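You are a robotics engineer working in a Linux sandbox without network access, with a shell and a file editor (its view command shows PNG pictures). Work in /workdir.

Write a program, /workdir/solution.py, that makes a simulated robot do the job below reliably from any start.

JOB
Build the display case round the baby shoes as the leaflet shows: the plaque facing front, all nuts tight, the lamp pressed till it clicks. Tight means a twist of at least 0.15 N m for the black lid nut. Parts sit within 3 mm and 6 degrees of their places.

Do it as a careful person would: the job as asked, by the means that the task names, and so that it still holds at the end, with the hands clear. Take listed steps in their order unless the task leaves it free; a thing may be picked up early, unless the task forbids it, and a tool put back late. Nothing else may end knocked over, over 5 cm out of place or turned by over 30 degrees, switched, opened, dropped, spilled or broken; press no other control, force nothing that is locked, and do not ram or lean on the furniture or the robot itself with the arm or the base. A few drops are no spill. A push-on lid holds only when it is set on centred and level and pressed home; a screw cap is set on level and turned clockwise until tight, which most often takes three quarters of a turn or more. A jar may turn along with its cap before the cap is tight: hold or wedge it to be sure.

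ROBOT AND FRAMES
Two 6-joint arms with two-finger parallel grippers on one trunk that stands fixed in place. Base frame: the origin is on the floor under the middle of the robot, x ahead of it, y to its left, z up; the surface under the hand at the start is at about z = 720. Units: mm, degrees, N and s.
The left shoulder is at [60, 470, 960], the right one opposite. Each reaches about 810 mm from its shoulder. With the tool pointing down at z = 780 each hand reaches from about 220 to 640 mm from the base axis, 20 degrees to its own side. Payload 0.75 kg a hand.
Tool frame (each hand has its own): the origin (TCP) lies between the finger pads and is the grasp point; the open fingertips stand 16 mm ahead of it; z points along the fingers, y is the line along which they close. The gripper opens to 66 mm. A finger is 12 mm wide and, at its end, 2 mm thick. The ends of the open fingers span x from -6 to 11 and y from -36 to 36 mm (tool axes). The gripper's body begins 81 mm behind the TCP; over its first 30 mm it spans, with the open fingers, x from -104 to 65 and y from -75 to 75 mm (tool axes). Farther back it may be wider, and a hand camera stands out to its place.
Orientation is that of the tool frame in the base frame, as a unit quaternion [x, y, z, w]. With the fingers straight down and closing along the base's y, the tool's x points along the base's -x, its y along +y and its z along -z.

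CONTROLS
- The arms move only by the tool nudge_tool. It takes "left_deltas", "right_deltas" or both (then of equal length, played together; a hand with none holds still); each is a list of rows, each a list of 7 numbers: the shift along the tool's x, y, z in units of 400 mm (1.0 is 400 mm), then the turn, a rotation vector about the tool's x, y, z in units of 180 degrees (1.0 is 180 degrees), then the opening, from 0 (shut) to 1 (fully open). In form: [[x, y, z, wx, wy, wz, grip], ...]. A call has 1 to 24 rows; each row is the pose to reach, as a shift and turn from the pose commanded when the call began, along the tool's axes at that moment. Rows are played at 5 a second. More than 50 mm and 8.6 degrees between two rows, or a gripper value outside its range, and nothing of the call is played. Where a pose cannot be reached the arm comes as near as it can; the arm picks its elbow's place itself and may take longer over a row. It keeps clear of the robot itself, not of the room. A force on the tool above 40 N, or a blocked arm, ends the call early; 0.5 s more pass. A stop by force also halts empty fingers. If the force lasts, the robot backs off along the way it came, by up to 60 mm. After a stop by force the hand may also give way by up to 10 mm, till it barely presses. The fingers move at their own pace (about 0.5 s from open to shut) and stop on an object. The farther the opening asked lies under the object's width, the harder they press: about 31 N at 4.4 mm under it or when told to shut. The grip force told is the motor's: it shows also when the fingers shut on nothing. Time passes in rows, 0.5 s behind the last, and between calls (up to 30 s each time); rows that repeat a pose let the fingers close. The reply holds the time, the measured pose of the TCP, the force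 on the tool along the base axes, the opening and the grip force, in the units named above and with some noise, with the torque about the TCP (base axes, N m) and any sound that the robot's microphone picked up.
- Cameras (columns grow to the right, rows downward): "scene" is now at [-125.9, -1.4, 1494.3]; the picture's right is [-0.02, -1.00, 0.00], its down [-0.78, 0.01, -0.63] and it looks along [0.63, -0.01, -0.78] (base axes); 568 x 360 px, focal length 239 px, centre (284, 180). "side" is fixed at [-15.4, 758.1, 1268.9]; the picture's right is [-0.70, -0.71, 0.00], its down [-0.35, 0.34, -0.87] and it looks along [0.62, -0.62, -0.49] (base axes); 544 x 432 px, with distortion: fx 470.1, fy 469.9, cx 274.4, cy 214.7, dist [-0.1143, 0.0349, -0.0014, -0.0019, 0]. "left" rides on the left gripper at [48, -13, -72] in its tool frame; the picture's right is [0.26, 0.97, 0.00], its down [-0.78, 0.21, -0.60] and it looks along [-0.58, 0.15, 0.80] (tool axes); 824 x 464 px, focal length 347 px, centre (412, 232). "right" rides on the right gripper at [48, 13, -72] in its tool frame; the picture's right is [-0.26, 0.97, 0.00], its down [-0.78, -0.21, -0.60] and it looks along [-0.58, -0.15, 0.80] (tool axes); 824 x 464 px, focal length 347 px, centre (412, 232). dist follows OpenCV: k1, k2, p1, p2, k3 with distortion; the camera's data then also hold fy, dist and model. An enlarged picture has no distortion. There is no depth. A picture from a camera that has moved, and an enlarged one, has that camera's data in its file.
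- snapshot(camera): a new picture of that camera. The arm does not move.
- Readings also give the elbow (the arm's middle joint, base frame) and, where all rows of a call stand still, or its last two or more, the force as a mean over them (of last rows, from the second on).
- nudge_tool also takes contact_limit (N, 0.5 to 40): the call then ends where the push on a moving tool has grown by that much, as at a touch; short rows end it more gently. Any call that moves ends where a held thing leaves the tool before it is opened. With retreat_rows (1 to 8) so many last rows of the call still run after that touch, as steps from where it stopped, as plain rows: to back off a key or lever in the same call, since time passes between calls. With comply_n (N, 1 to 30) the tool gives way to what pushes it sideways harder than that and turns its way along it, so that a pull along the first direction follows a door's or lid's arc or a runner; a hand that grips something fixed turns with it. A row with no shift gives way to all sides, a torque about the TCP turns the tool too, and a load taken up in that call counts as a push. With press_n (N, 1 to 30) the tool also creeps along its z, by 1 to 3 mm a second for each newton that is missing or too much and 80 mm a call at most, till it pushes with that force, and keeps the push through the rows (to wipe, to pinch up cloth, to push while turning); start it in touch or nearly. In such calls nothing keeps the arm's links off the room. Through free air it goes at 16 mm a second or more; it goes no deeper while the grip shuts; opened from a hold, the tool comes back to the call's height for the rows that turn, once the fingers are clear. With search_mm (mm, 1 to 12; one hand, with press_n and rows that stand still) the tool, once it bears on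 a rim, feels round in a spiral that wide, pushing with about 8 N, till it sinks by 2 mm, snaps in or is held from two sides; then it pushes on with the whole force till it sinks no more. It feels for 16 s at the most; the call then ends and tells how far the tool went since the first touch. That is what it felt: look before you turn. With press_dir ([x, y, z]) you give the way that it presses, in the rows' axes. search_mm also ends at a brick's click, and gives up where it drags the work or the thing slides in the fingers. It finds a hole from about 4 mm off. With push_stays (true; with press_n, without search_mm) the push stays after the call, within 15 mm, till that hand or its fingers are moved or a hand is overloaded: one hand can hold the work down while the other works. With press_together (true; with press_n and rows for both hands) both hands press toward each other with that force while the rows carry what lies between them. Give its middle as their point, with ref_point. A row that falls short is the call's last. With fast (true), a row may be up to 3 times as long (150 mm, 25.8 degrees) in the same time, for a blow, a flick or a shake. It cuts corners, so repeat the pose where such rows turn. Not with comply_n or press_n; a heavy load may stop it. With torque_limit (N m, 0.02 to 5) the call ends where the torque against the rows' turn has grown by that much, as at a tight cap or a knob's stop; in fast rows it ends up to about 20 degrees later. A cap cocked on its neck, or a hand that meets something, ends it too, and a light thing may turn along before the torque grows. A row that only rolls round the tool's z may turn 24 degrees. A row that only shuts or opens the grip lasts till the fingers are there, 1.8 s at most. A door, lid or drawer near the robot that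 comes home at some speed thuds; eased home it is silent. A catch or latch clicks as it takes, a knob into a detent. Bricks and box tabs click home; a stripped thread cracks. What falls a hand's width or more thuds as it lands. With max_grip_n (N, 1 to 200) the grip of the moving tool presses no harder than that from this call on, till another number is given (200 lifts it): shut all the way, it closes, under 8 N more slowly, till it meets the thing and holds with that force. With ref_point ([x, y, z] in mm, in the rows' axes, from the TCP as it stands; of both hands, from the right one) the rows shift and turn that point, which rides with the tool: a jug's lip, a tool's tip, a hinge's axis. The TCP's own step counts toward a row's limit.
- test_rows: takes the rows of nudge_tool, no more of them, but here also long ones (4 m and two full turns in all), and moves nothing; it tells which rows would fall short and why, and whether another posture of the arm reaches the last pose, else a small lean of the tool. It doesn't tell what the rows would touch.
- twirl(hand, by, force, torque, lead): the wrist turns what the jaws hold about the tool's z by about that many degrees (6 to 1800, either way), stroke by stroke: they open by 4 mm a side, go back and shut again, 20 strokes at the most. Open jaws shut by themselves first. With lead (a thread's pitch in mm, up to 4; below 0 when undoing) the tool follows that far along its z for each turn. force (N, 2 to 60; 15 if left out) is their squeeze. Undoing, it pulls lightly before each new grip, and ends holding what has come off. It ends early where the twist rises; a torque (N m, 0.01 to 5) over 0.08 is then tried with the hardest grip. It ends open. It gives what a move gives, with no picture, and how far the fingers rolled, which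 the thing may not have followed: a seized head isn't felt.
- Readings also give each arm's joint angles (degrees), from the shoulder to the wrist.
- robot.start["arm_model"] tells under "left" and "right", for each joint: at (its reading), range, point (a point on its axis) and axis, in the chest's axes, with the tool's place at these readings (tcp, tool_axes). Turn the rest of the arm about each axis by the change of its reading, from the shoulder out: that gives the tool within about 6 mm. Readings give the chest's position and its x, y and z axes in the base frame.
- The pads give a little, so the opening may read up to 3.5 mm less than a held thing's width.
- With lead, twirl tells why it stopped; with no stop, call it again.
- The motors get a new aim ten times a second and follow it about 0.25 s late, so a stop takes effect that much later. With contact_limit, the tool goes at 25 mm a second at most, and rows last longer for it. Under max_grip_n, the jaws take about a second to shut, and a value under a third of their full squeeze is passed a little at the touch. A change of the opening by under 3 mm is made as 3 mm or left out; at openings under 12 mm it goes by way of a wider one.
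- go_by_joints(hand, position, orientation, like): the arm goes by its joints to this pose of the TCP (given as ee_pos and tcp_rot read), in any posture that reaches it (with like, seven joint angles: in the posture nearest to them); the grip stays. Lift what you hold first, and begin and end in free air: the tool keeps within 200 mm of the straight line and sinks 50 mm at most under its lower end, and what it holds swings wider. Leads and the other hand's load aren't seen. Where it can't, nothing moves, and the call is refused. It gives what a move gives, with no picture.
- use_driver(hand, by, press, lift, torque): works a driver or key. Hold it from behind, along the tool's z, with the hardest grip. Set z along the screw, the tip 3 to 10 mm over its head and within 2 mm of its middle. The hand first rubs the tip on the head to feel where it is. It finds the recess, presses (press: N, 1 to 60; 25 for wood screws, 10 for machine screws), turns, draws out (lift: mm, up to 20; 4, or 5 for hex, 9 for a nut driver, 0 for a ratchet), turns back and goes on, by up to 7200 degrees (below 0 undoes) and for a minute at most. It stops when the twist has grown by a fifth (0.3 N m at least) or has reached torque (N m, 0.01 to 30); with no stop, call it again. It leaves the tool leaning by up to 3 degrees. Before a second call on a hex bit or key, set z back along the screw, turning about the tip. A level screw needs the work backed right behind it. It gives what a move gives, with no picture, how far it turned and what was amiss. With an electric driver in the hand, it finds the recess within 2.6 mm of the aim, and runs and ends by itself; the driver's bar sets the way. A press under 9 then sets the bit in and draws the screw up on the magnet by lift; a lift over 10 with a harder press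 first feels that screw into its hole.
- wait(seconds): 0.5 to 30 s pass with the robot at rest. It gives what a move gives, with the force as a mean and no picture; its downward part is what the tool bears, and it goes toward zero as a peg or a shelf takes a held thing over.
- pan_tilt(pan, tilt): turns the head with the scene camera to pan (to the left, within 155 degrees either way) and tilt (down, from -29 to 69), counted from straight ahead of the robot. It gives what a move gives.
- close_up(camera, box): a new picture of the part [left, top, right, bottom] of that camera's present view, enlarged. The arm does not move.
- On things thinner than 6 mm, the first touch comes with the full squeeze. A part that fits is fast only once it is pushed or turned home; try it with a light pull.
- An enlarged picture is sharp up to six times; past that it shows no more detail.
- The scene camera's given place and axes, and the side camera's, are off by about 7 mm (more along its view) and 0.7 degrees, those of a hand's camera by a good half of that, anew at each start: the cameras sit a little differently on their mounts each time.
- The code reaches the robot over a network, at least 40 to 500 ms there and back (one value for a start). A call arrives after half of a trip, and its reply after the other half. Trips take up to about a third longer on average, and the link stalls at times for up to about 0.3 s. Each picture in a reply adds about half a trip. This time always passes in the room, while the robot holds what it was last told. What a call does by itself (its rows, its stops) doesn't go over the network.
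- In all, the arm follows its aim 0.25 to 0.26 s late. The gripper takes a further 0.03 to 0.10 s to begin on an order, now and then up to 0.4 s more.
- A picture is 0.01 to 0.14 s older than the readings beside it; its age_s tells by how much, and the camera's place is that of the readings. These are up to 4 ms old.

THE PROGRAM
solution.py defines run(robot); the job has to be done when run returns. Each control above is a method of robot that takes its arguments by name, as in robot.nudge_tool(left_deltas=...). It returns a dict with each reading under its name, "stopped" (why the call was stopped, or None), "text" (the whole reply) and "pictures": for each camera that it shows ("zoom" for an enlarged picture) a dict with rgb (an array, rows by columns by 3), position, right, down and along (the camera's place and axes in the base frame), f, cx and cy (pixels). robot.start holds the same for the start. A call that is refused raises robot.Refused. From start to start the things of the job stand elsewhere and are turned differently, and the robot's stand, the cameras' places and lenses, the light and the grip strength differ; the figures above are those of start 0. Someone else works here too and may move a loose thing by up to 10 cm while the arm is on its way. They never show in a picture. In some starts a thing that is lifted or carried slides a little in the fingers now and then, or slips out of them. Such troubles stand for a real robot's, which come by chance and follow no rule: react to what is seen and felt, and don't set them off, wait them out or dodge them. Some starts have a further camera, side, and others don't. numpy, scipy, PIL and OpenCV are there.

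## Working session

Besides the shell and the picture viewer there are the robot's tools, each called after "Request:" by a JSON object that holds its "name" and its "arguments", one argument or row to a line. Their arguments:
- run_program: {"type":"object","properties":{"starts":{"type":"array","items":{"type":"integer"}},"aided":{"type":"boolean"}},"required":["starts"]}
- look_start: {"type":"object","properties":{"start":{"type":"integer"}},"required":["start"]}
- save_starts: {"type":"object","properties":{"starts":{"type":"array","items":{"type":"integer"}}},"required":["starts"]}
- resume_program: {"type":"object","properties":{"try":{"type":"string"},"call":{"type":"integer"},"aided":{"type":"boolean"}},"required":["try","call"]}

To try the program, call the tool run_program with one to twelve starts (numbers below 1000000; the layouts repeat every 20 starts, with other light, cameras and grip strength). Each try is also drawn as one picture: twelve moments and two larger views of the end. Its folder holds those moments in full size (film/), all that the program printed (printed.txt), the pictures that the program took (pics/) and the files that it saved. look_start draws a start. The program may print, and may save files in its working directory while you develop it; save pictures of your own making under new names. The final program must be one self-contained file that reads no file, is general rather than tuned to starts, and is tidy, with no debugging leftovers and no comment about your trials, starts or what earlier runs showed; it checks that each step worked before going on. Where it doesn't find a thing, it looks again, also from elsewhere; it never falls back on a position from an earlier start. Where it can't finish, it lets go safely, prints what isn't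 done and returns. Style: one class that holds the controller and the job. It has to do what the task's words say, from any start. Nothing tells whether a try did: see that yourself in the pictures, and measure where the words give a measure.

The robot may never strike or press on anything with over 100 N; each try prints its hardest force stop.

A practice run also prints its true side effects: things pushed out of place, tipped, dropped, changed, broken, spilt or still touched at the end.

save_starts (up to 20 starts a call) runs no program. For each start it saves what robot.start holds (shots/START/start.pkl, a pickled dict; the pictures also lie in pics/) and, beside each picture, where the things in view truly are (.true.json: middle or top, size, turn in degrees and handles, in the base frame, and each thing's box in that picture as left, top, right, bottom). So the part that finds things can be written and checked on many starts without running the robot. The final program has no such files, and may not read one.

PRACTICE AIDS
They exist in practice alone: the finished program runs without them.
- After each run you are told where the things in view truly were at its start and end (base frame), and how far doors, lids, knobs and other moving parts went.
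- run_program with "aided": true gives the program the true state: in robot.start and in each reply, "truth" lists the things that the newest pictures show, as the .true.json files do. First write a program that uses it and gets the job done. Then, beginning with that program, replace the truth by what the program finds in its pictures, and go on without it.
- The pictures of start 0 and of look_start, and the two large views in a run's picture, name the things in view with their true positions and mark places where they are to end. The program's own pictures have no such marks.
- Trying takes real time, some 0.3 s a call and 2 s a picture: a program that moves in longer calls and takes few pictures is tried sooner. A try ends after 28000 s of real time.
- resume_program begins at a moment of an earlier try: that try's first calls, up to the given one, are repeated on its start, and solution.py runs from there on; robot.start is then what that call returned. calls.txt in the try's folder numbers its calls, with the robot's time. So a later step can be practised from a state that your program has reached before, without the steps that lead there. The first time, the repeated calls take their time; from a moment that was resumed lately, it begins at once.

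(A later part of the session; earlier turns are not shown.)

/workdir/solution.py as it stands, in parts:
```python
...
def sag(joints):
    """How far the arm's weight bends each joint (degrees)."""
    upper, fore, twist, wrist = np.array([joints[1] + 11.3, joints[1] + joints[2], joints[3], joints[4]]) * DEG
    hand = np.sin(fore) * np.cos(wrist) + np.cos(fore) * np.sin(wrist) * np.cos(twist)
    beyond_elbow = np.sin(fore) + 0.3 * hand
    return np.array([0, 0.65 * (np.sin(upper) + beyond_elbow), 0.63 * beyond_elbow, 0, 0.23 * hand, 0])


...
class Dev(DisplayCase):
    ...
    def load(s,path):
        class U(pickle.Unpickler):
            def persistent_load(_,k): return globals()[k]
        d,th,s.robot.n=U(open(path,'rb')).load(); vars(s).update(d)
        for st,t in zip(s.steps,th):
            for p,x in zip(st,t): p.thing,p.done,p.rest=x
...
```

View /tmp/a.jpg

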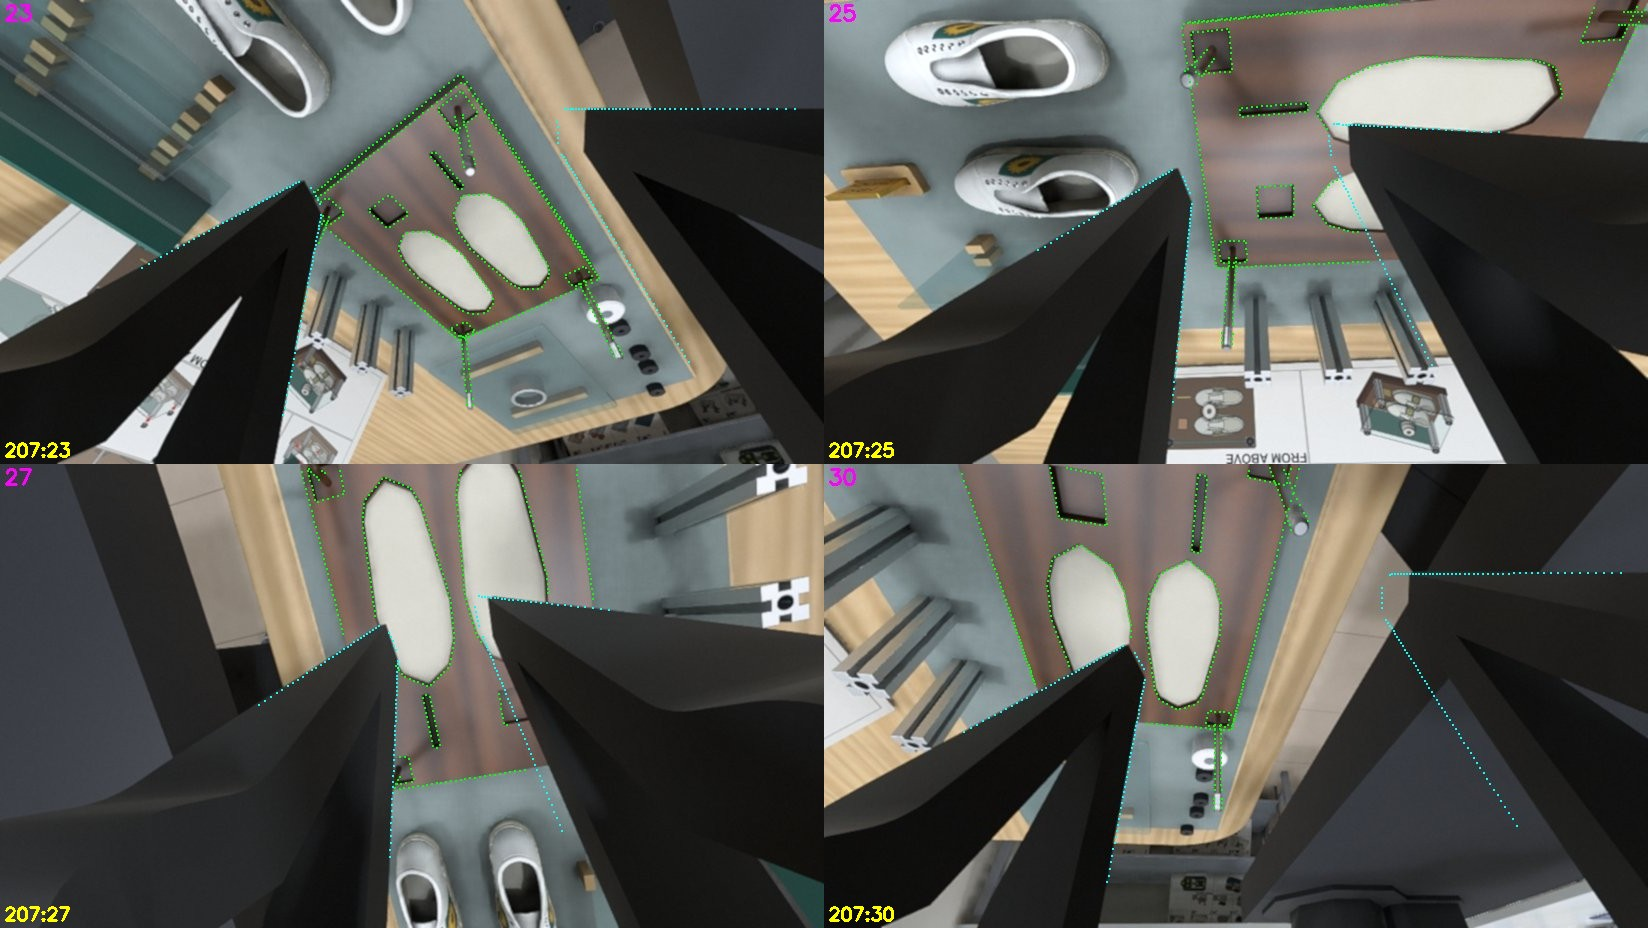

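```bash
cd /workdir && grep -vE "     see|hop|lower|stroke|  seen|closed off|torque grew" runs/017_start218/log.txt | cut -c1-190 | awk 'NR>17' | head -120
```

```text
[11 t5] found cube [  62.2 -383.9  -22. ] scene 0.89 37.54
[30 t53] PLAN shoe [32. 26. -4.] right tilt -35.0 hold [15.   0.  16.8] cost 4.29  
[51 t84] seated [ 0.5  0.4  0.9  0.   0.  -0. ]
[57 t89] released [ 0.7  0.2  1.  -0.4  0.5  0.1]
[57 t89] PLAN shoe [-32.  26.  -4.] right tilt -20.0 hold [15.   0.  15.9] cost 4.3  
[76 t111] seated [ 0.1 -0.2  1.3 -0.1  0.2 -0. ]
[82 t116] released [-0.2  0.3  1.4 -0.4  0.7  0.1]
[82 t116] PLAN plaque [-36. -71.  -8.] right tilt 0.0 hold [ 0.  0. 21.] cost 1.1  
[102 t141] seated [ 0.6  0.6 -0.2  0.2 -0.1  0.1]
[108 t146] released [ 0.4  0.7 -0.1  0.4 -0.1  0.6]
[108 t146] PLAN cube [ 28. -71.  -8.] right tilt 15.0 hold [ 0.   0.  18.5] cost 2.2  
[128 t171] seated [ 1.3  0.7 -0.8  0.2 -0.3 -0.2]
[134 t176] released [ 1.2  0.5 -0.9 -0.1  0.2 -0.1]
[134 t176] PLAN post [  70.  -105.    -4.5] left tilt -45.0 hold [ 0.  0. 58.] cost 4.4  
[176 t222] seated [ 0.6  0.  -0.8 -0.2 -0.1  0. ]
[182 t227] released [-0.2 -0.1 -1.1  0.1 -0.  -0.2]
[182 t227] PLAN post [ 70.  105.   -4.5] left tilt -30.0 hold [ 0.   0.  72.5] cost 2.06  
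[194 t252]    CALL nudge_tool {} stopped stopped in row 5 (left hand): the held thing left the tool; the commanded pose is now the measured one left joints allow a turn about the tool's z of
[194 t252] SETBACK the post slipped out of the fingers
[205 t260] found post [144.4  29.8 -21.9] scene 0.79 98.08
[205 t260] PLAN post [ 70.  105.   -4.5] left tilt -30.0 hold [ 0.   0.  72.5] cost 2.03  
[238 t307] seated [ 0.9  0.5 -2.1  0.1 -0.   0.1]
[244 t312] released [ 0.2  0.5 -1.7  0.   0.3  0.3]
[244 t312] PLAN post [ -70.  -105.    -4.5] right tilt -40.0 hold [ 0.   0.  72.9] cost 4.79  
[277 t354] seated [-0.2  0.5 -2.2  0.1 -0.   0.1]
[283 t359] released [ 0.1  0.4 -2.4 -0.1  0.3  0.2]
[283 t359] PLAN post [-70.  105.   -4.5] left tilt -45.0 hold [ 0.  0. 73.] cost 5.0  
[327 t412] seated [-0.4  0.1 -2.5  0.2 -0.   0. ]
[333 t416] released [-0.1  0.1 -2.1  0.1  0.4  0.1]
[333 t416] PLAN green panel [70.  0.  0.] right tilt -20.0 hold [-45.    0.   58.9] cost 5.77 pass 
[357 t454] SETBACK the fingers do not get round the green panel
[444 t521] seated [-1.6  0.7 -1.7  0.   0.4  0.7]
[450 t527] PLAN green panel [70.  0.  0.] right tilt -10.0 hold [-45.   0.  67.] cost 8.09 pass 
[480 t564]   watch (array([-40.3, 201.8,  80.2]), array([402.9,  26. , 911.5]))
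[610 t645] seated [ 0.9 -0.6  1.  -0.1 -0.1 -0.3]
[617 t650] released [ 0.3 -0.4  1.   0.2 -0.3 -0. ]
[617 t650] PLAN short pane [  0. 105.   0.] right tilt -40.0 hold [-45.    0.   59.9] cost 5.06 pass 
[639 t684] SETBACK the fingers do not get round the short pane
[842 t835] seated [ 2.4  4.3  2.9  6.  -1.  -0.2]
[848 t840] PLAN short pane [  0. 105.   0.] right tilt -45.0 hold [-30.   0.  60.] cost 4.36 pass 
[879 t880]   watch (array([ -19.2, -260.6,  103.3]), array([441.7, -17.9, 920.3]))
[1103 t1024] seated [ 1.2 -1.8  2.1  0.3  0.2 -0.3]
[1110 t1030] released [ 1.5 -3.7  3.   2.4  0.2  0.3]
[1110 t1030] SETBACK the short pane does not sit in its place
[1112 t1033] PLAN short pane [  0. 105.   0.] left tilt 0.0 hold [ 0.  0. 57.] cost 0.13  
[1126 t1050]   watch (array([ -20.3, -261. ,  102.2]), array([434.8,  -8.6, 926.6]))
[1168 t1076] seated [ 0.6 -0.6  0.7  0.2 -0.1  0.2]
[1175 t1082] released [ 1.5 -3.3  2.2  1.1  0.9  2. ]
[1175 t1082] SETBACK the short pane does not sit in its place
[1177 t1086] PLAN short pane [  0. 105.   0.] left tilt 0.0 hold [ 0.  0. 57.] cost 0.13  
[1192 t1103]   watch (array([ -21.1, -261.2,  101.7]), array([434.2, -12.2, 924.8]))
[1230 t1128] seated [ 0.6 -0.1  0.5 -0.  -0.   0.1]
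[1237 t1134] released [ 0.6 -0.3  0.7  0.1 -0.2 -0.1]
[1237 t1134] PLAN short pane [   0. -105.    0.] right tilt 0.0 hold [ 0.  0. 57.] cost 0.56  
[1254 t1156]   watch (array([-29.7, 261.2, 100. ]), array([432.5, 125.6, 925.4]))
[1332 t1205] seated [-0.4 -0.1  0.1  0.   0.  -0.2]
[1339 t1211] released [-0.2  0.2  0.2 -0.3 -0.1  0. ]
[1339 t1211] PLAN long pane [-70.   0.   0.] right tilt -15.0 hold [ 0.   0.  58.5] cost 0.9  
[1356 t1235]   watch (array([ 40. , 260.1,  99.4]), array([205.3,  94.3, 930.1]))
[1398 t1261] seated [-0.5 -0.6  0.4  0.2  0.1 -0. ]
[1405 t1267] released [-0.4 -0.7  0.2  0.2 -0.  -0.1]
[1405 t1267] PLAN lid [ 0.   0.  76.5] left tilt 0.0 hold [ 0.   0.  12.5] cost 0.13  
[1415 t1283] SETBACK the fingers do not get round the lid
[1416 t1284] PLAN lid [ 0.   0.  76.5] left tilt 0.0 hold [ 0.   0.  12.5] cost 0.18  
[1441 t1310] seated [-0.4  0.1  0.8  0.1  0.2 -0.1]
[1447 t1315] released [-0.6 -0.1  0.8  0.2  0.2 -0.2]
[1447 t1315] PLAN nut [  70.  -105.    81.5] left tilt -35.0 hold [ 0.   0.  10.3] cost 3.86  
[1481 t1359] seated [ 0.  -0.5  5.5 -0.1 -0.1  0.1]
[1487 t1363] released [-0.2  0.1  6.1 -0.1 -0.3  4.5]
[1487 t1363] TURN right tilt -30.0 rows 18
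[1599 t1581] PLAN nut [ 70.  105.   81.5] left tilt 0.0 hold [0.  0.  7.5] cost 2.11  
[1628 t1616] seated [ 0.2 -0.1  3.5 -0.  -0.   0.1]
[1634 t1620] released [ 0.6 -0.2  3.4  0.1  0.2  3.1]
[1634 t1620] TURN left tilt -0.0 rows 20
[1651 t1646] SETBACK the fingers missed the nut
[1653 t1649] TURN left tilt -0.0 rows 20
[1672 t1689]    CALL nudge_tool {} stopped None left joints allow a turn about the tool's z of: [220.0, -120.0] | heard: thud
[1675 t1691] SETBACK the fingers missed the nut
[1677 t1694] TURN left tilt -0.0 rows 20
[1686 t1703] SETBACK the fingers missed the nut
[1688 t1706] TURN left tilt -0.0 rows 20
[1696 t1714] SETBACK the fingers missed the nut
[1698 t1717] TURN left tilt -0.0 rows 20
[1707 t1725] SETBACK the fingers missed the nut
[1709 t1728] TURN left tilt -0.0 rows 20
[1719 t1737] SETBACK the fingers missed the nut
[1719 t1737] FAIL the fingers missed the nut
[1721 t1740] PLAN nut [ -70.  -105.    81.5] left tilt -10.0 hold [0.  0.  8.5] cost 2.56  
[1744 t1770] seated [-0.2  0.1  5.1  0.1  0.2 -0.2]
[1750 t1775] released [-0.5  0.   4.7  0.3 -0.2  1.8]
[1750 t1775] TURN right tilt -0.0 rows 20
[1838 t1958] PLAN nut [-70.  105.   81.5] left tilt 0.0 hold [0.  0.  7.5] cost 2.12  
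[1881 t2005] seated [-0.8  0.3  6.1  0.3  0.2  0.2]
[1887 t2010] released [-1.1  0.4  5.3  0.3  0.1  3.8]
[1887 t2010] TURN left tilt -0.0 rows 20
[1991 t2205] PLAN lamp [ 0.   0.  81.5] left tilt 5.0 hold [ 0.   0.  17.5] cost 1.76  
[2017 t2232] seated [-0.8  0.8  2.4 -0.1 -0.  -0. ]
[2023 t2237] released [-0.2 -0.2  3.6  0.1 -1.  -0.3]
[2028 t2244]   press 8 [-0.6 -0.4  1.3 -0.   0.  -0.1] [2.5, -2.9, 14.5] clicks 0
[2029 t2245]    CALL nudge_tool {} stopped None left joints allow a turn about the tool's z of: [170.0, -170.0] | heard: snap
[2029 t2245]   press 14 [ 0.2 -0.   2.3 -0.1  0.2  0.2] [-1.8, 1.6, 17.8] clicks 1
[2030 t2247]   press 20 [ 0.1 -0.1  2.4  0.1  0.2  0.1] [-3.9, 3.9, 21.6] clicks 1
[2033 t2254] END cpu 79.13
```

```bash
cd /workdir && cat > dev/mv.py <<'E'
import pickle,sys,numpy as np
src=open('/workdir/solution.py').read().split('import pickle,time')[0]; exec(src)
np.set_printoptions(precision=2,suppress=True,linewidth=240,floatmode='fixed')
m=pickle.load(open(f'/workdir/runs/{sys.argv[1]}/moves.pkl','rb')); a,b=int(sys.argv[2]),int(sys.argv[3])
f=lambda v,p=2:'['+' '.join(f'{x:{p+3}.{p}f}' for x in v)+']'
for x in m:
    if a<=x['n']<=b:
        print(x['n'],x['arm'][0],'L' if x['learn'] else '-','S' if x['step'] else '-','k%2d'%x['k'],'miss',f(x['miss'],1),'F',f(x['F'],1),'q',f(x['got'][[1,2,4]],0),'last',f((x['want']-x['prev'])[:3]),'err',f((x['got']-x['want'])[:5]),'lag',f((x['got']-x['aim']-sag(x['got']))[:3]),'tr',f(x['trim'][:,1]),f(x['trim'][:,2]))
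E
python3 dev/mv.py 017_start218 183 196; echo; python3 dev/mv.py 017_start218 345 358; echo;  python3 dev/mv.py 017_start218 1405 1426; echo; python3 dev/mv.py 017_start218 1634 1690; awk -F'[][ ]' '$2>=183 && $2<=195' runs/017_start218/log.txt | cut -c1-200
```

```text
186 l L S k34 miss [-0.7  0.7 -2.8] F [-0.2  0.7 -1.3] q [ 46  60  52] last [ 0.00  0.00  0.00] err [ 0.15  0.01  0.40 -0.49 -0.34] lag [ 0.14  0.36 -0.04] tr [ 0.43  0.19] [-0.25 -0.41]
188 l L S k 4 miss [-2.4 -1.7  1.1] F [-8.2  7.4  1.8] q [ 52  55  50] last [ 0.16  0.65 -0.57] err [-0.28 -0.21  0.15  0.00  0.20] lag [-0.46 -0.64  0.45] tr [ 0.45  0.21] [-0.12 -0.28]
190 l L S k 3 miss [-0.4  0.4  1.5] F [-8.3  7.0  1.3] q [ 55  53  48] last [ 0.14  0.50 -0.45] err [ 0.15 -0.55  0.75 -0.42 -0.58] lag [-0.20 -1.10  1.12] tr [ 0.39  0.09] [-0.03 -0.23]
191 l L S k 3 miss [-0.3 -1.6 -0.1] F [-7.0  6.9  1.0] q [ 57  51  48] last [ 0.01  0.24 -0.27] err [-0.06  0.13 -0.24 -0.25 -0.02] lag [-0.14 -0.76  0.57] tr [ 0.23 -0.24] [ 0.41 -0.02]
192 l L S k 1 miss [-0.8  0.6 -2.1] F [ 7.3 -6.6 -2.8] q [ 57  51  48] last [ 0.06 -0.13  0.24] err [-0.05  0.08  0.24  0.18 -0.05] lag [-0.34  0.99 -0.28] tr [ 0.26 -0.16] [ 0.25 -0.09]
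195 l - - k 4 miss [-0.3 -0.8 -3.5] F [ 8.4 -9.5 -2.1] q [ 48  54  55] last [-0.15 -0.59  0.43] err [-0.03  0.71 -0.82 -0.31  0.62] lag [ 0.20  1.67 -1.21] tr [ 0.31 -0.14] [ 0.32  0.05]

345 r L S k 5 miss [-0.1 -1.3 -6.1] F [ 0.5  0.4 -4.4] q [ 54  49  72] last [-0.00 -0.17 -0.15] err [-0.01  0.75 -0.37 -0.36  0.09] lag [ 0.10  1.35  0.45] tr [-0.04 -0.23] [ 0.38  0.62]
347 r L S k18 miss [-0.5  3.1  2.2] F [-0.1  1.7  2.2] q [ 37  64  61] last [ 0.00  0.16  0.37] err [ 0.24  0.33 -0.99 -0.11  0.49] lag [ 0.33 -0.33 -1.10] tr [ 0.28 -0.01] [ 0.12  0.36]
349 l L S k15 miss [23.6  4.0 -15.6] F [-3.9  3.6 -2.0] q [ 13 103  45] last [ 0.00  0.00  0.00] err [ 2.51  4.09 -2.56 -1.31  0.22] lag [ 2.06  4.62 -2.69] tr [ 0.55  0.56] [-0.12 -0.14]
351 l L S k 3 miss [18.6  1.0 -7.2] F [ 2.2 -0.4  2.1] q [ 15 103  42] last [-0.51 -0.06  0.28] err [ 1.76  2.67 -2.16 -1.27 -0.06] lag [ 2.25  4.51 -3.35] tr [ 1.22  1.23] [-0.80 -0.82]
353 l L S k 3 miss [27.8  9.8 -4.3] F [ 3.7  4.2 14.0] q [ 18 102  39] last [-0.45  0.17  0.18] err [ 3.25  2.27 -2.33 -0.99  0.38] lag [ 4.63  3.27 -4.43] tr [ 2.12  1.68] [-1.25 -1.72]
354 l L S k 5 miss [13.7  7.0 -6.6] F [ 5.4  1.5  2.4] q [ 19 104  38] last [-0.26 -0.08  0.13] err [ 1.77  1.41 -0.85 -0.31  0.10] lag [ 4.06  4.62 -3.86] tr [ 2.57  2.58] [-1.70 -2.62]
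355 l L S k 1 miss [ 7.5  6.4 -9.9] F [ 8.7  0.2  0.7] q [ 18 105  37] last [-1.78 -1.41  0.85] err [ 1.16  1.24  0.01 -0.27 -0.29] lag [ 4.35  5.30 -3.51] tr [ 3.41  3.00] [-1.95 -3.12]
356 l L S k 1 miss [ 3.2  4.0 -5.1] F [ 3.9  4.4 -4.4] q [ 18 104  38] last [-1.17 -1.24  0.00] err [ 0.56  0.59 -0.09  0.46  0.16] lag [ 4.44  5.40 -2.44] tr [ 4.16  3.38] [-1.94 -3.11]
357 l L S k 1 miss [ 1.8  3.1 -4.0] F [10.8 -1.0 -1.5] q [ 18 105  38] last [-0.56 -0.59  0.09] err [ 0.51  0.45  0.06 -0.11  0.26] lag [ 4.73  5.61 -3.49] tr [ 4.51  3.55] [-1.98 -3.14]
358 l - S k 4 miss [-2.9 -1.0 -4.0] F [ 5.7 -4.5 -1.5] q [ 12 106  43] last [ 0.28 -0.54  0.06] err [-0.25  0.27  0.44 -0.45 -0.24] lag [ 1.70  5.69 -3.03] tr [ 4.78  3.69] [-1.96 -3.10]

1406 r L S k19 miss [-5.8  2.8 -3.3] F [-0.9  1.3 -1.3] q [-23 121  80] last [ 0.00  0.00  0.00] err [ 0.43 -1.06  1.47 -0.06 -0.32] lag [ 0.52 -0.59  0.63] tr [ 0.68  0.27] [-0.51 -0.88]
1407 l L S k13 miss [18.9 -4.4 -10.1] F [-3.1  0.8  1.5] q [ 39  78  60] last [-0.00  0.43  0.22] err [ 0.27  4.29 -5.76 -0.34  1.37] lag [ 0.67  5.31 -6.61] tr [ 1.55  1.56] [ 0.03 -0.04]
1409 l L S k 4 miss [22.6 -6.4 -3.6] F [ 0.8 -0.4  2.4] q [ 42  80  54] last [-0.03  0.04  0.63] err [ 0.23  3.60 -6.20 -0.49  1.40] lag [ 0.97  5.38 -7.58] tr [ 2.00  2.46] [-0.42 -0.94]
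1411 l L S k 3 miss [20.2 -6.0 -6.0] F [ 5.3 -1.2 -0.8] q [ 43  81  50] last [-0.03 -0.23  0.79] err [ 0.05  3.05 -4.68 -0.06 -0.20] lag [ 0.93  6.11 -6.95] tr [ 2.45  3.35] [-0.87 -1.84]
1412 l L S k 4 miss [18.8 -5.7 -2.0] F [ 8.8 -3.0 -1.2] q [ 43  82  50] last [-0.00 -0.20  0.42] err [ 0.02  2.40 -4.34 -0.02  0.23] lag [ 0.72  6.37 -7.52] tr [ 3.35  3.80] [-1.32 -2.74]
1413 l L S k 1 miss [11.8 -3.7 -2.1] F [ 7.9 -3.3 -2.9] q [ 43  83  49] last [-0.02 -2.40  4.35] err [ 0.06  1.49 -2.49 -0.21 -0.28] lag [ 0.91  6.37 -6.55] tr [ 4.25  4.25] [-1.77 -3.64]
1414 l L S k 1 miss [ 6.2 -1.0  1.0] F [ 7.0 -1.2 -2.9] q [ 42  84  50] last [-0.06 -1.48  2.49] err [-0.02  0.72 -1.70  0.34  0.74] lag [ 0.98  6.51 -6.66] tr [ 5.15  4.70] [-2.22 -4.54]
1415 l L S k 1 miss [ 4.9 -2.6  0.7] F [ 8.4 -2.5 -2.6] q [ 41  85  49] last [ 0.02 -0.72  1.70] err [-0.02  0.32 -0.81 -0.32 -0.34] lag [ 0.56  6.54 -6.67] tr [ 5.58  4.92] [-2.67 -5.44]
1416 l - S k 4 miss [16.4 -5.1 11.5] F [-0.6 -0.3 -3.2] q [ 37  81  55] last [ 0.00 -0.42 -0.12] err [-0.02  0.33 -3.07  0.06  0.19] lag [ 0.67  6.73 -5.58] tr [ 5.77  5.01] [-2.91 -5.92]
1417 l L S k 7 miss [ 9.5 -1.2 -6.2] F [-4.1  1.0 -0.7] q [ 36  82  58] last [ 0.00  0.00  0.00] err [ 0.21  2.15 -2.60 -0.04  0.34] lag [ 0.71  5.92 -5.69] tr [ 4.04  3.51] [-2.04 -4.14]
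1419 l L S k 4 miss [ 5.1  0.5 -7.2] F [ 1.3 -0.1  2.0] q [ 40  85  52] last [-0.02  0.23  0.35] err [ 0.18  1.56 -1.39  0.18 -0.17] lag [ 0.89  5.12 -6.67] tr [ 4.71  4.18] [-2.71 -4.82]
1421 l L S k 2 miss [ 2.0  0.5 -2.1] F [ 1.3 -0.1  1.6] q [ 41  86  50] last [-0.04  0.04  0.34] err [ 0.14  0.56 -0.64 -0.03  0.17] lag [ 1.09  5.00 -6.74] tr [ 5.16  5.08] [-3.14 -5.68]
1422 l L S k 2 miss [ 0.8  1.1 -1.0] F [ 1.2  0.9  2.0] q [ 41  86  50] last [-0.03  0.06  0.16] err [ 0.09  0.35 -0.45  0.20  0.39] lag [ 1.05  5.12 -6.94] tr [ 5.33  5.42] [-3.34 -6.06]
1423 l L S k 1 miss [-0.4  0.6 -2.4] F [ 3.3 -0.8 -0.5] q [ 41  87  49] last [-0.09 -0.35  0.45] err [ 0.10  0.27  0.04 -0.14 -0.20] lag [ 1.18  6.36 -6.71] tr [ 5.44  5.63] [-3.47 -6.34]
1424 l L S k 1 miss [13.4 -4.7  8.9] F [-0.4  0.9 -3.8] q [ 41  84  49] last [-0.10 -0.27 -0.05] err [-0.00  0.12 -2.32 -0.17  0.20] lag [ 1.15  6.35 -5.38] tr [ 5.60  5.71] [-3.46 -6.31]
1425 l L S k 1 miss [-1.9  1.0 -2.3] F [ 7.1 -2.6 -1.2] q [ 41  87  49] last [ 0.00 -0.11  2.31] err [ 0.03  0.06  0.44  0.04 -0.31] lag [ 0.84  6.39 -6.74] tr [ 5.67  5.75] [-4.36 -6.76]

1635 l L S k13 miss [ 7.5 -0.0 -11.4] F [-2.1  0.5 -2.1] q [ 46  51  80] last [ 0.00  0.00  0.00] err [ 0.54  2.73 -2.86 -0.29  0.73] lag [ 1.51  6.57 -6.79] tr [ 4.28  3.81] [-3.44 -5.22]
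1637 l L S k 2 miss [ 3.3 -0.1 -7.6] F [10.6 -6.4  0.0] q [ 46  55  77] last [-0.12 -0.35  1.00] err [ 0.16  1.36 -1.07  0.08  0.01] lag [ 1.87  6.93 -7.32] tr [ 4.96  4.49] [-4.11 -5.90]
1639 l L S k 2 miss [ 2.5 -1.1  1.9] F [ 6.5 -3.7  1.0] q [ 46  56  75] last [-0.04 -0.05  0.57] err [ 0.13  0.44 -1.20 -0.21  0.58] lag [ 1.91  6.82 -8.08] tr [ 5.76  4.89] [-4.42 -6.50]
1640 l L S k 3 miss [ 1.2 -0.1 -1.5] F [ 1.8 -1.2  1.8] q [ 46  58  73] last [-0.02  0.00  0.23] err [ 0.08  0.02  0.25 -0.06 -0.65] lag [ 1.67  5.50 -7.32] tr [ 6.01  5.02] [-4.76 -7.20]
1641 l L S k 1 miss [ 8.6 -4.9 17.0] F [-4.6  3.3 -0.3] q [ 46  55  75] last [-0.08 -0.05 -0.20] err [ 0.10 -0.12 -3.08 -0.04  1.27] lag [ 2.01  6.00 -7.30] tr [ 6.01  5.01] [-4.68 -7.02]
1642 l L S k 1 miss [ 2.7 -0.2  1.3] F [ 2.5 -1.3 10.1] q [ 46  57  73] last [-0.10  0.10  3.12] err [ 0.08  0.18 -0.58  0.18  0.02] lag [ 2.06  4.47 -8.44] tr [ 5.93  4.96] [-5.58 -7.47]
1644 l - S k20 miss [-1.7  1.3 -1.5] F [ 4.3 -3.2 -0.4] q [ 45  60  72] last [-0.02 -0.11  0.22] err [-0.04 -0.61  1.45  0.14 -1.05] lag [ 1.62  6.20 -7.13] tr [ 5.98  5.06] [-5.74 -7.80]
1646 l L S k20 miss [-3.2  0.4 -6.3] F [ 8.9 -7.5 -1.2] q [ 45  60  72] last [ 0.02 -0.11  0.21] err [-0.07  0.08  1.09 -0.25 -0.74] lag [ 1.22  6.71 -7.11] tr [ 5.98  5.06] [-5.74 -7.80]
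1648 l L S k 1 miss [ 6.4 -1.9  8.1] F [-1.4  0.7 -2.3] q [ 45  57  73] last [ 0.05 -0.05 -1.22] err [ 0.20 -0.11 -1.37  0.06  0.07] lag [ 1.16  6.55 -6.36] tr [ 6.02  5.08] [-5.41 -7.14]
1649 l L S k 1 miss [-2.2  1.1 -7.2] F [ 3.6 -2.8 10.6] q [ 46  59  72] last [-0.19  0.11  1.38] err [-0.08  0.28  0.88  0.12 -0.67] lag [ 1.98  4.68 -7.08] tr [ 5.95  5.04] [-6.23 -7.55]
1650 l L S k 1 miss [ 0.8 -0.9  1.0] F [-1.7  0.8 -2.5] q [ 46  58  73] last [ 0.08 -0.29 -0.87] err [-0.02  0.14 -0.47 -0.04  0.21] lag [ 1.04  6.83 -6.01] tr [ 6.04  5.21] [-5.96 -7.02]
1653 l - S k 4 miss [ 1.2 -1.1  0.2] F [-0.3 -0.2 -3.4] q [ 43  53  79] last [-0.00 -0.15 -0.51] err [-0.05  0.13 -0.27  0.05 -0.17] lag [ 1.49  6.90 -6.08] tr [ 6.12  5.26] [-6.24 -7.16]
1654 l L S k 7 miss [ 3.4  0.0 -14.3] F [-3.5  2.0 -2.8] q [ 46  51  81] last [ 0.00  0.00  0.00] err [ 0.21  2.54 -1.96 -0.00  0.66] lag [ 1.29  6.51 -6.61] tr [ 4.29  3.68] [-4.37 -5.01]
1656 l L S k 2 miss [ 3.0 -0.2 -6.7] F [ 9.9 -6.6 -1.4] q [ 46  54  78] last [-0.04 -0.44  1.08] err [ 0.18  1.66 -1.78 -0.04  0.82] lag [ 1.75  7.28 -7.92] tr [ 4.96  4.35] [-5.04 -5.68]
1658 l L S k 2 miss [ 1.9  0.4 -0.7] F [ 9.7 -5.3  0.0] q [ 46  57  74] last [-0.04 -0.16  0.82] err [ 0.10  0.49 -0.78  0.13  0.41] lag [ 1.76  7.02 -7.82] tr [ 5.86  4.80] [-5.49 -6.58]
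1659 l L S k 2 miss [-0.2  0.9 -3.9] F [ 5.7 -5.0 -0.5] q [ 46  59  72] last [-0.02 -0.01  0.31] err [ 0.06 -0.01  0.79  0.04 -0.88] lag [ 1.59  5.96 -6.73] tr [ 6.17  4.96] [-5.74 -7.08]
1660 l L S k 1 miss [ 4.8 -2.3  6.8] F [-8.0  6.4 -0.8] q [ 46  57  73] last [-0.06  0.02 -0.81] err [ 0.10 -0.02 -1.29 -0.04  0.24] lag [ 1.87  5.16 -6.41] tr [ 6.17  4.96] [-5.51 -6.62]
1661 l L S k 1 miss [-0.1  0.8 -1.4] F [ 1.3 -0.5  1.6] q [ 46  58  73] last [-0.10  0.02  1.28] err [ 0.07  0.24 -0.17 -0.03  0.24] lag [ 1.90  5.23 -7.61] tr [ 6.16  4.95] [-6.30 -7.01]
1663 l - S k20 miss [-4.8  2.9 -2.6] F [ 2.5 -1.8  0.1] q [ 45  60  73] last [ 0.01 -0.11  0.21] err [-0.02  0.01  0.52 -0.05  0.90] lag [ 1.32  6.76 -6.77] tr [ 6.26  5.08] [-6.35 -7.12]
1665 l L S k20 miss [ 0.5  2.6 -0.5] F [ 6.4 -5.0 -1.3] q [ 46  58  73] last [ 0.04 -0.08  0.15] err [ 0.31 -0.07  0.23 -0.15  0.04] lag [ 1.24  6.84 -7.32] tr [ 6.26  5.08] [-6.35 -7.12]
1667 l L S k 1 miss [ 1.4 -1.1 -4.8] F [-8.3  6.3  0.2] q [ 47  57  73] last [-0.31  0.07 -0.23] err [-0.05  0.85 -0.65  0.12 -0.09] lag [ 1.91  5.26 -6.51] tr [ 6.22  5.06] [-6.28 -6.99]
1668 l L S k 1 miss [ 0.5 -0.2 -0.5] F [ 9.4 -6.9 -0.7] q [ 46  58  73] last [ 0.05 -0.85  0.65] err [-0.03  0.12 -0.13  0.11 -0.04] lag [ 1.06  7.24 -7.73] tr [ 6.47  5.57] [-6.67 -7.18]
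1670 l - S k20 miss [ 0.3  4.0  0.3] F [ 5.4 -3.0 -0.4] q [ 44  61  71] last [ 0.01 -0.11  0.21] err [ 0.34 -0.57  0.99  0.08 -0.48] lag [ 1.72  6.63 -6.69] tr [ 6.55  5.61] [-6.71 -7.26]
1672 l L S k20 miss [-1.4  1.7  1.7] F [ 4.7 -2.8 -1.5] q [ 45  59  73] last [ 0.04 -0.08  0.15] err [ 0.11 -0.46  0.53 -0.14  0.13] lag [ 1.20  6.74 -7.15] tr [ 6.55  5.61] [-6.71 -7.26]
1674 l L S k 1 miss [ 1.1 -0.5 -1.9] F [-9.5  6.0 -0.5] q [ 46  57  73] last [ 0.04  0.63 -0.91] err [-0.00  0.55 -0.67  0.08  0.28] lag [ 1.13  5.36 -6.80] tr [ 6.27  5.47] [-6.55 -6.94]
1677 l - S k 4 miss [ 1.2 -0.6  0.2] F [-0.7  0.7 -2.7] q [ 45  52  80] last [ 0.00 -0.14 -0.53] err [-0.03  0.04 -0.11  0.15 -0.26] lag [ 1.49  7.11 -6.61] tr [ 6.43  5.80] [-6.95 -7.14]
1678 l L S k 6 miss [ 7.2 -1.5 -0.0] F [-5.7  3.9  0.2] q [ 45  50  81] last [ 0.00  0.00  0.00] err [ 0.31  1.29 -2.38 -0.02  0.41] lag [ 1.36  5.48 -7.14] tr [ 4.50  4.06] [-4.87 -5.00]
1680 l L S k 3 miss [ 5.3 -0.7 -1.3] F [ 4.8 -3.0 -0.3] q [ 46  53  77] last [-0.03 -0.02  0.55] err [ 0.25  0.78 -1.21  0.01 -0.16] lag [ 1.74  6.14 -7.28] tr [ 5.05  4.60] [-5.54 -5.67]
1682 l L S k 3 miss [ 2.4  0.6 -4.9] F [ 1.3  0.4  2.4] q [ 47  55  75] last [-0.03  0.04  0.35] err [ 0.21  1.44 -1.75 -0.04  1.11] lag [ 1.82  5.65 -8.53] tr [ 5.47  4.88] [-5.90 -6.38]
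1683 l L S k 2 miss [ 0.4  0.2 -4.9] F [ 9.7 -7.0 -1.9] q [ 47  57  73] last [-0.05 -0.23  0.53] err [ 0.05  0.39  0.22 -0.03 -0.58] lag [ 1.87  6.92 -7.46] tr [ 5.90  5.74] [-6.35 -7.28]
1684 l L S k 1 miss [ 2.7 -1.4  2.7] F [-1.1  1.0 -2.5] q [ 47  56  74] last [-0.06 -0.39 -0.21] err [ 0.02  0.22 -0.94  0.06  0.28] lag [ 1.87  6.99 -6.79] tr [ 6.12  5.85] [-6.27 -7.14]
1685 l L S k 1 miss [-0.5  0.4 -1.5] F [ 8.7 -6.9 -0.3] q [ 46  57  73] last [-0.02 -0.23  0.95] err [ 0.05  0.13  0.04 -0.14  0.05] lag [ 1.68  7.03 -7.78] tr [ 6.25  5.91] [-6.83 -7.42]
1688 l - S k 4 miss [ 0.8 -0.3 -0.5] F [-0.4  0.0 -3.6] q [ 44  53  79] last [-0.00 -0.14 -0.52] err [ 0.03 -0.03  0.16 -0.01 -0.40] lag [ 1.48  6.93 -6.19] tr [ 6.33  5.95] [-6.82 -7.39]
1689 l L S k 7 miss [ 8.4 -1.8 -5.6] F [ 1.6 -1.6  0.5] q [ 46  49  81] last [ 0.00  0.00  0.00] err [ 0.37  2.27 -3.13 -0.07  0.63] lag [ 1.37  6.46 -7.94] tr [ 4.43  4.17] [-4.77 -5.17]
[187 t243]      see left base ok m0.57 n47 [-0.7  0.7 -0.4 -0.  -0.  -0.2] sd [0.1 0.3 0.6 0.2 0.2 0.1]
[187 t243]      see left post ok m0.89 n121 [ 1.3  0.4 -3.1  0.1  0.2 -0.7] sd [0.2 0.2 0.6 0.1 0.2 0.3]
[189 t245]      see left base ok m0.71 n27 [ 0.1 -0.1  0.   0.  -0.1  0.1] sd [0.2 0.6 0.7 0.2 0.2 0.1]
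[189 t245]      see left post ok m0.93 n114 [ 0.2 -0.4 -1.4 -0.6 -0.1  0. ] sd [0.2 0.2 0.4 0.1 0.1 0.2]
[193 t250]   closed off [ 1.3  1.  -1.3 -0.2  0.1 -0.1] gap 19.4 force 24.6
[194 t252]    CALL nudge_tool {} stopped stopped in row 5 (left hand): the held thing left the tool; the commanded pose is now the measured one left joints allow a turn about the tool's z of: [40.0, -
[194 t252] SETBACK the post slipped out of the fingers
```

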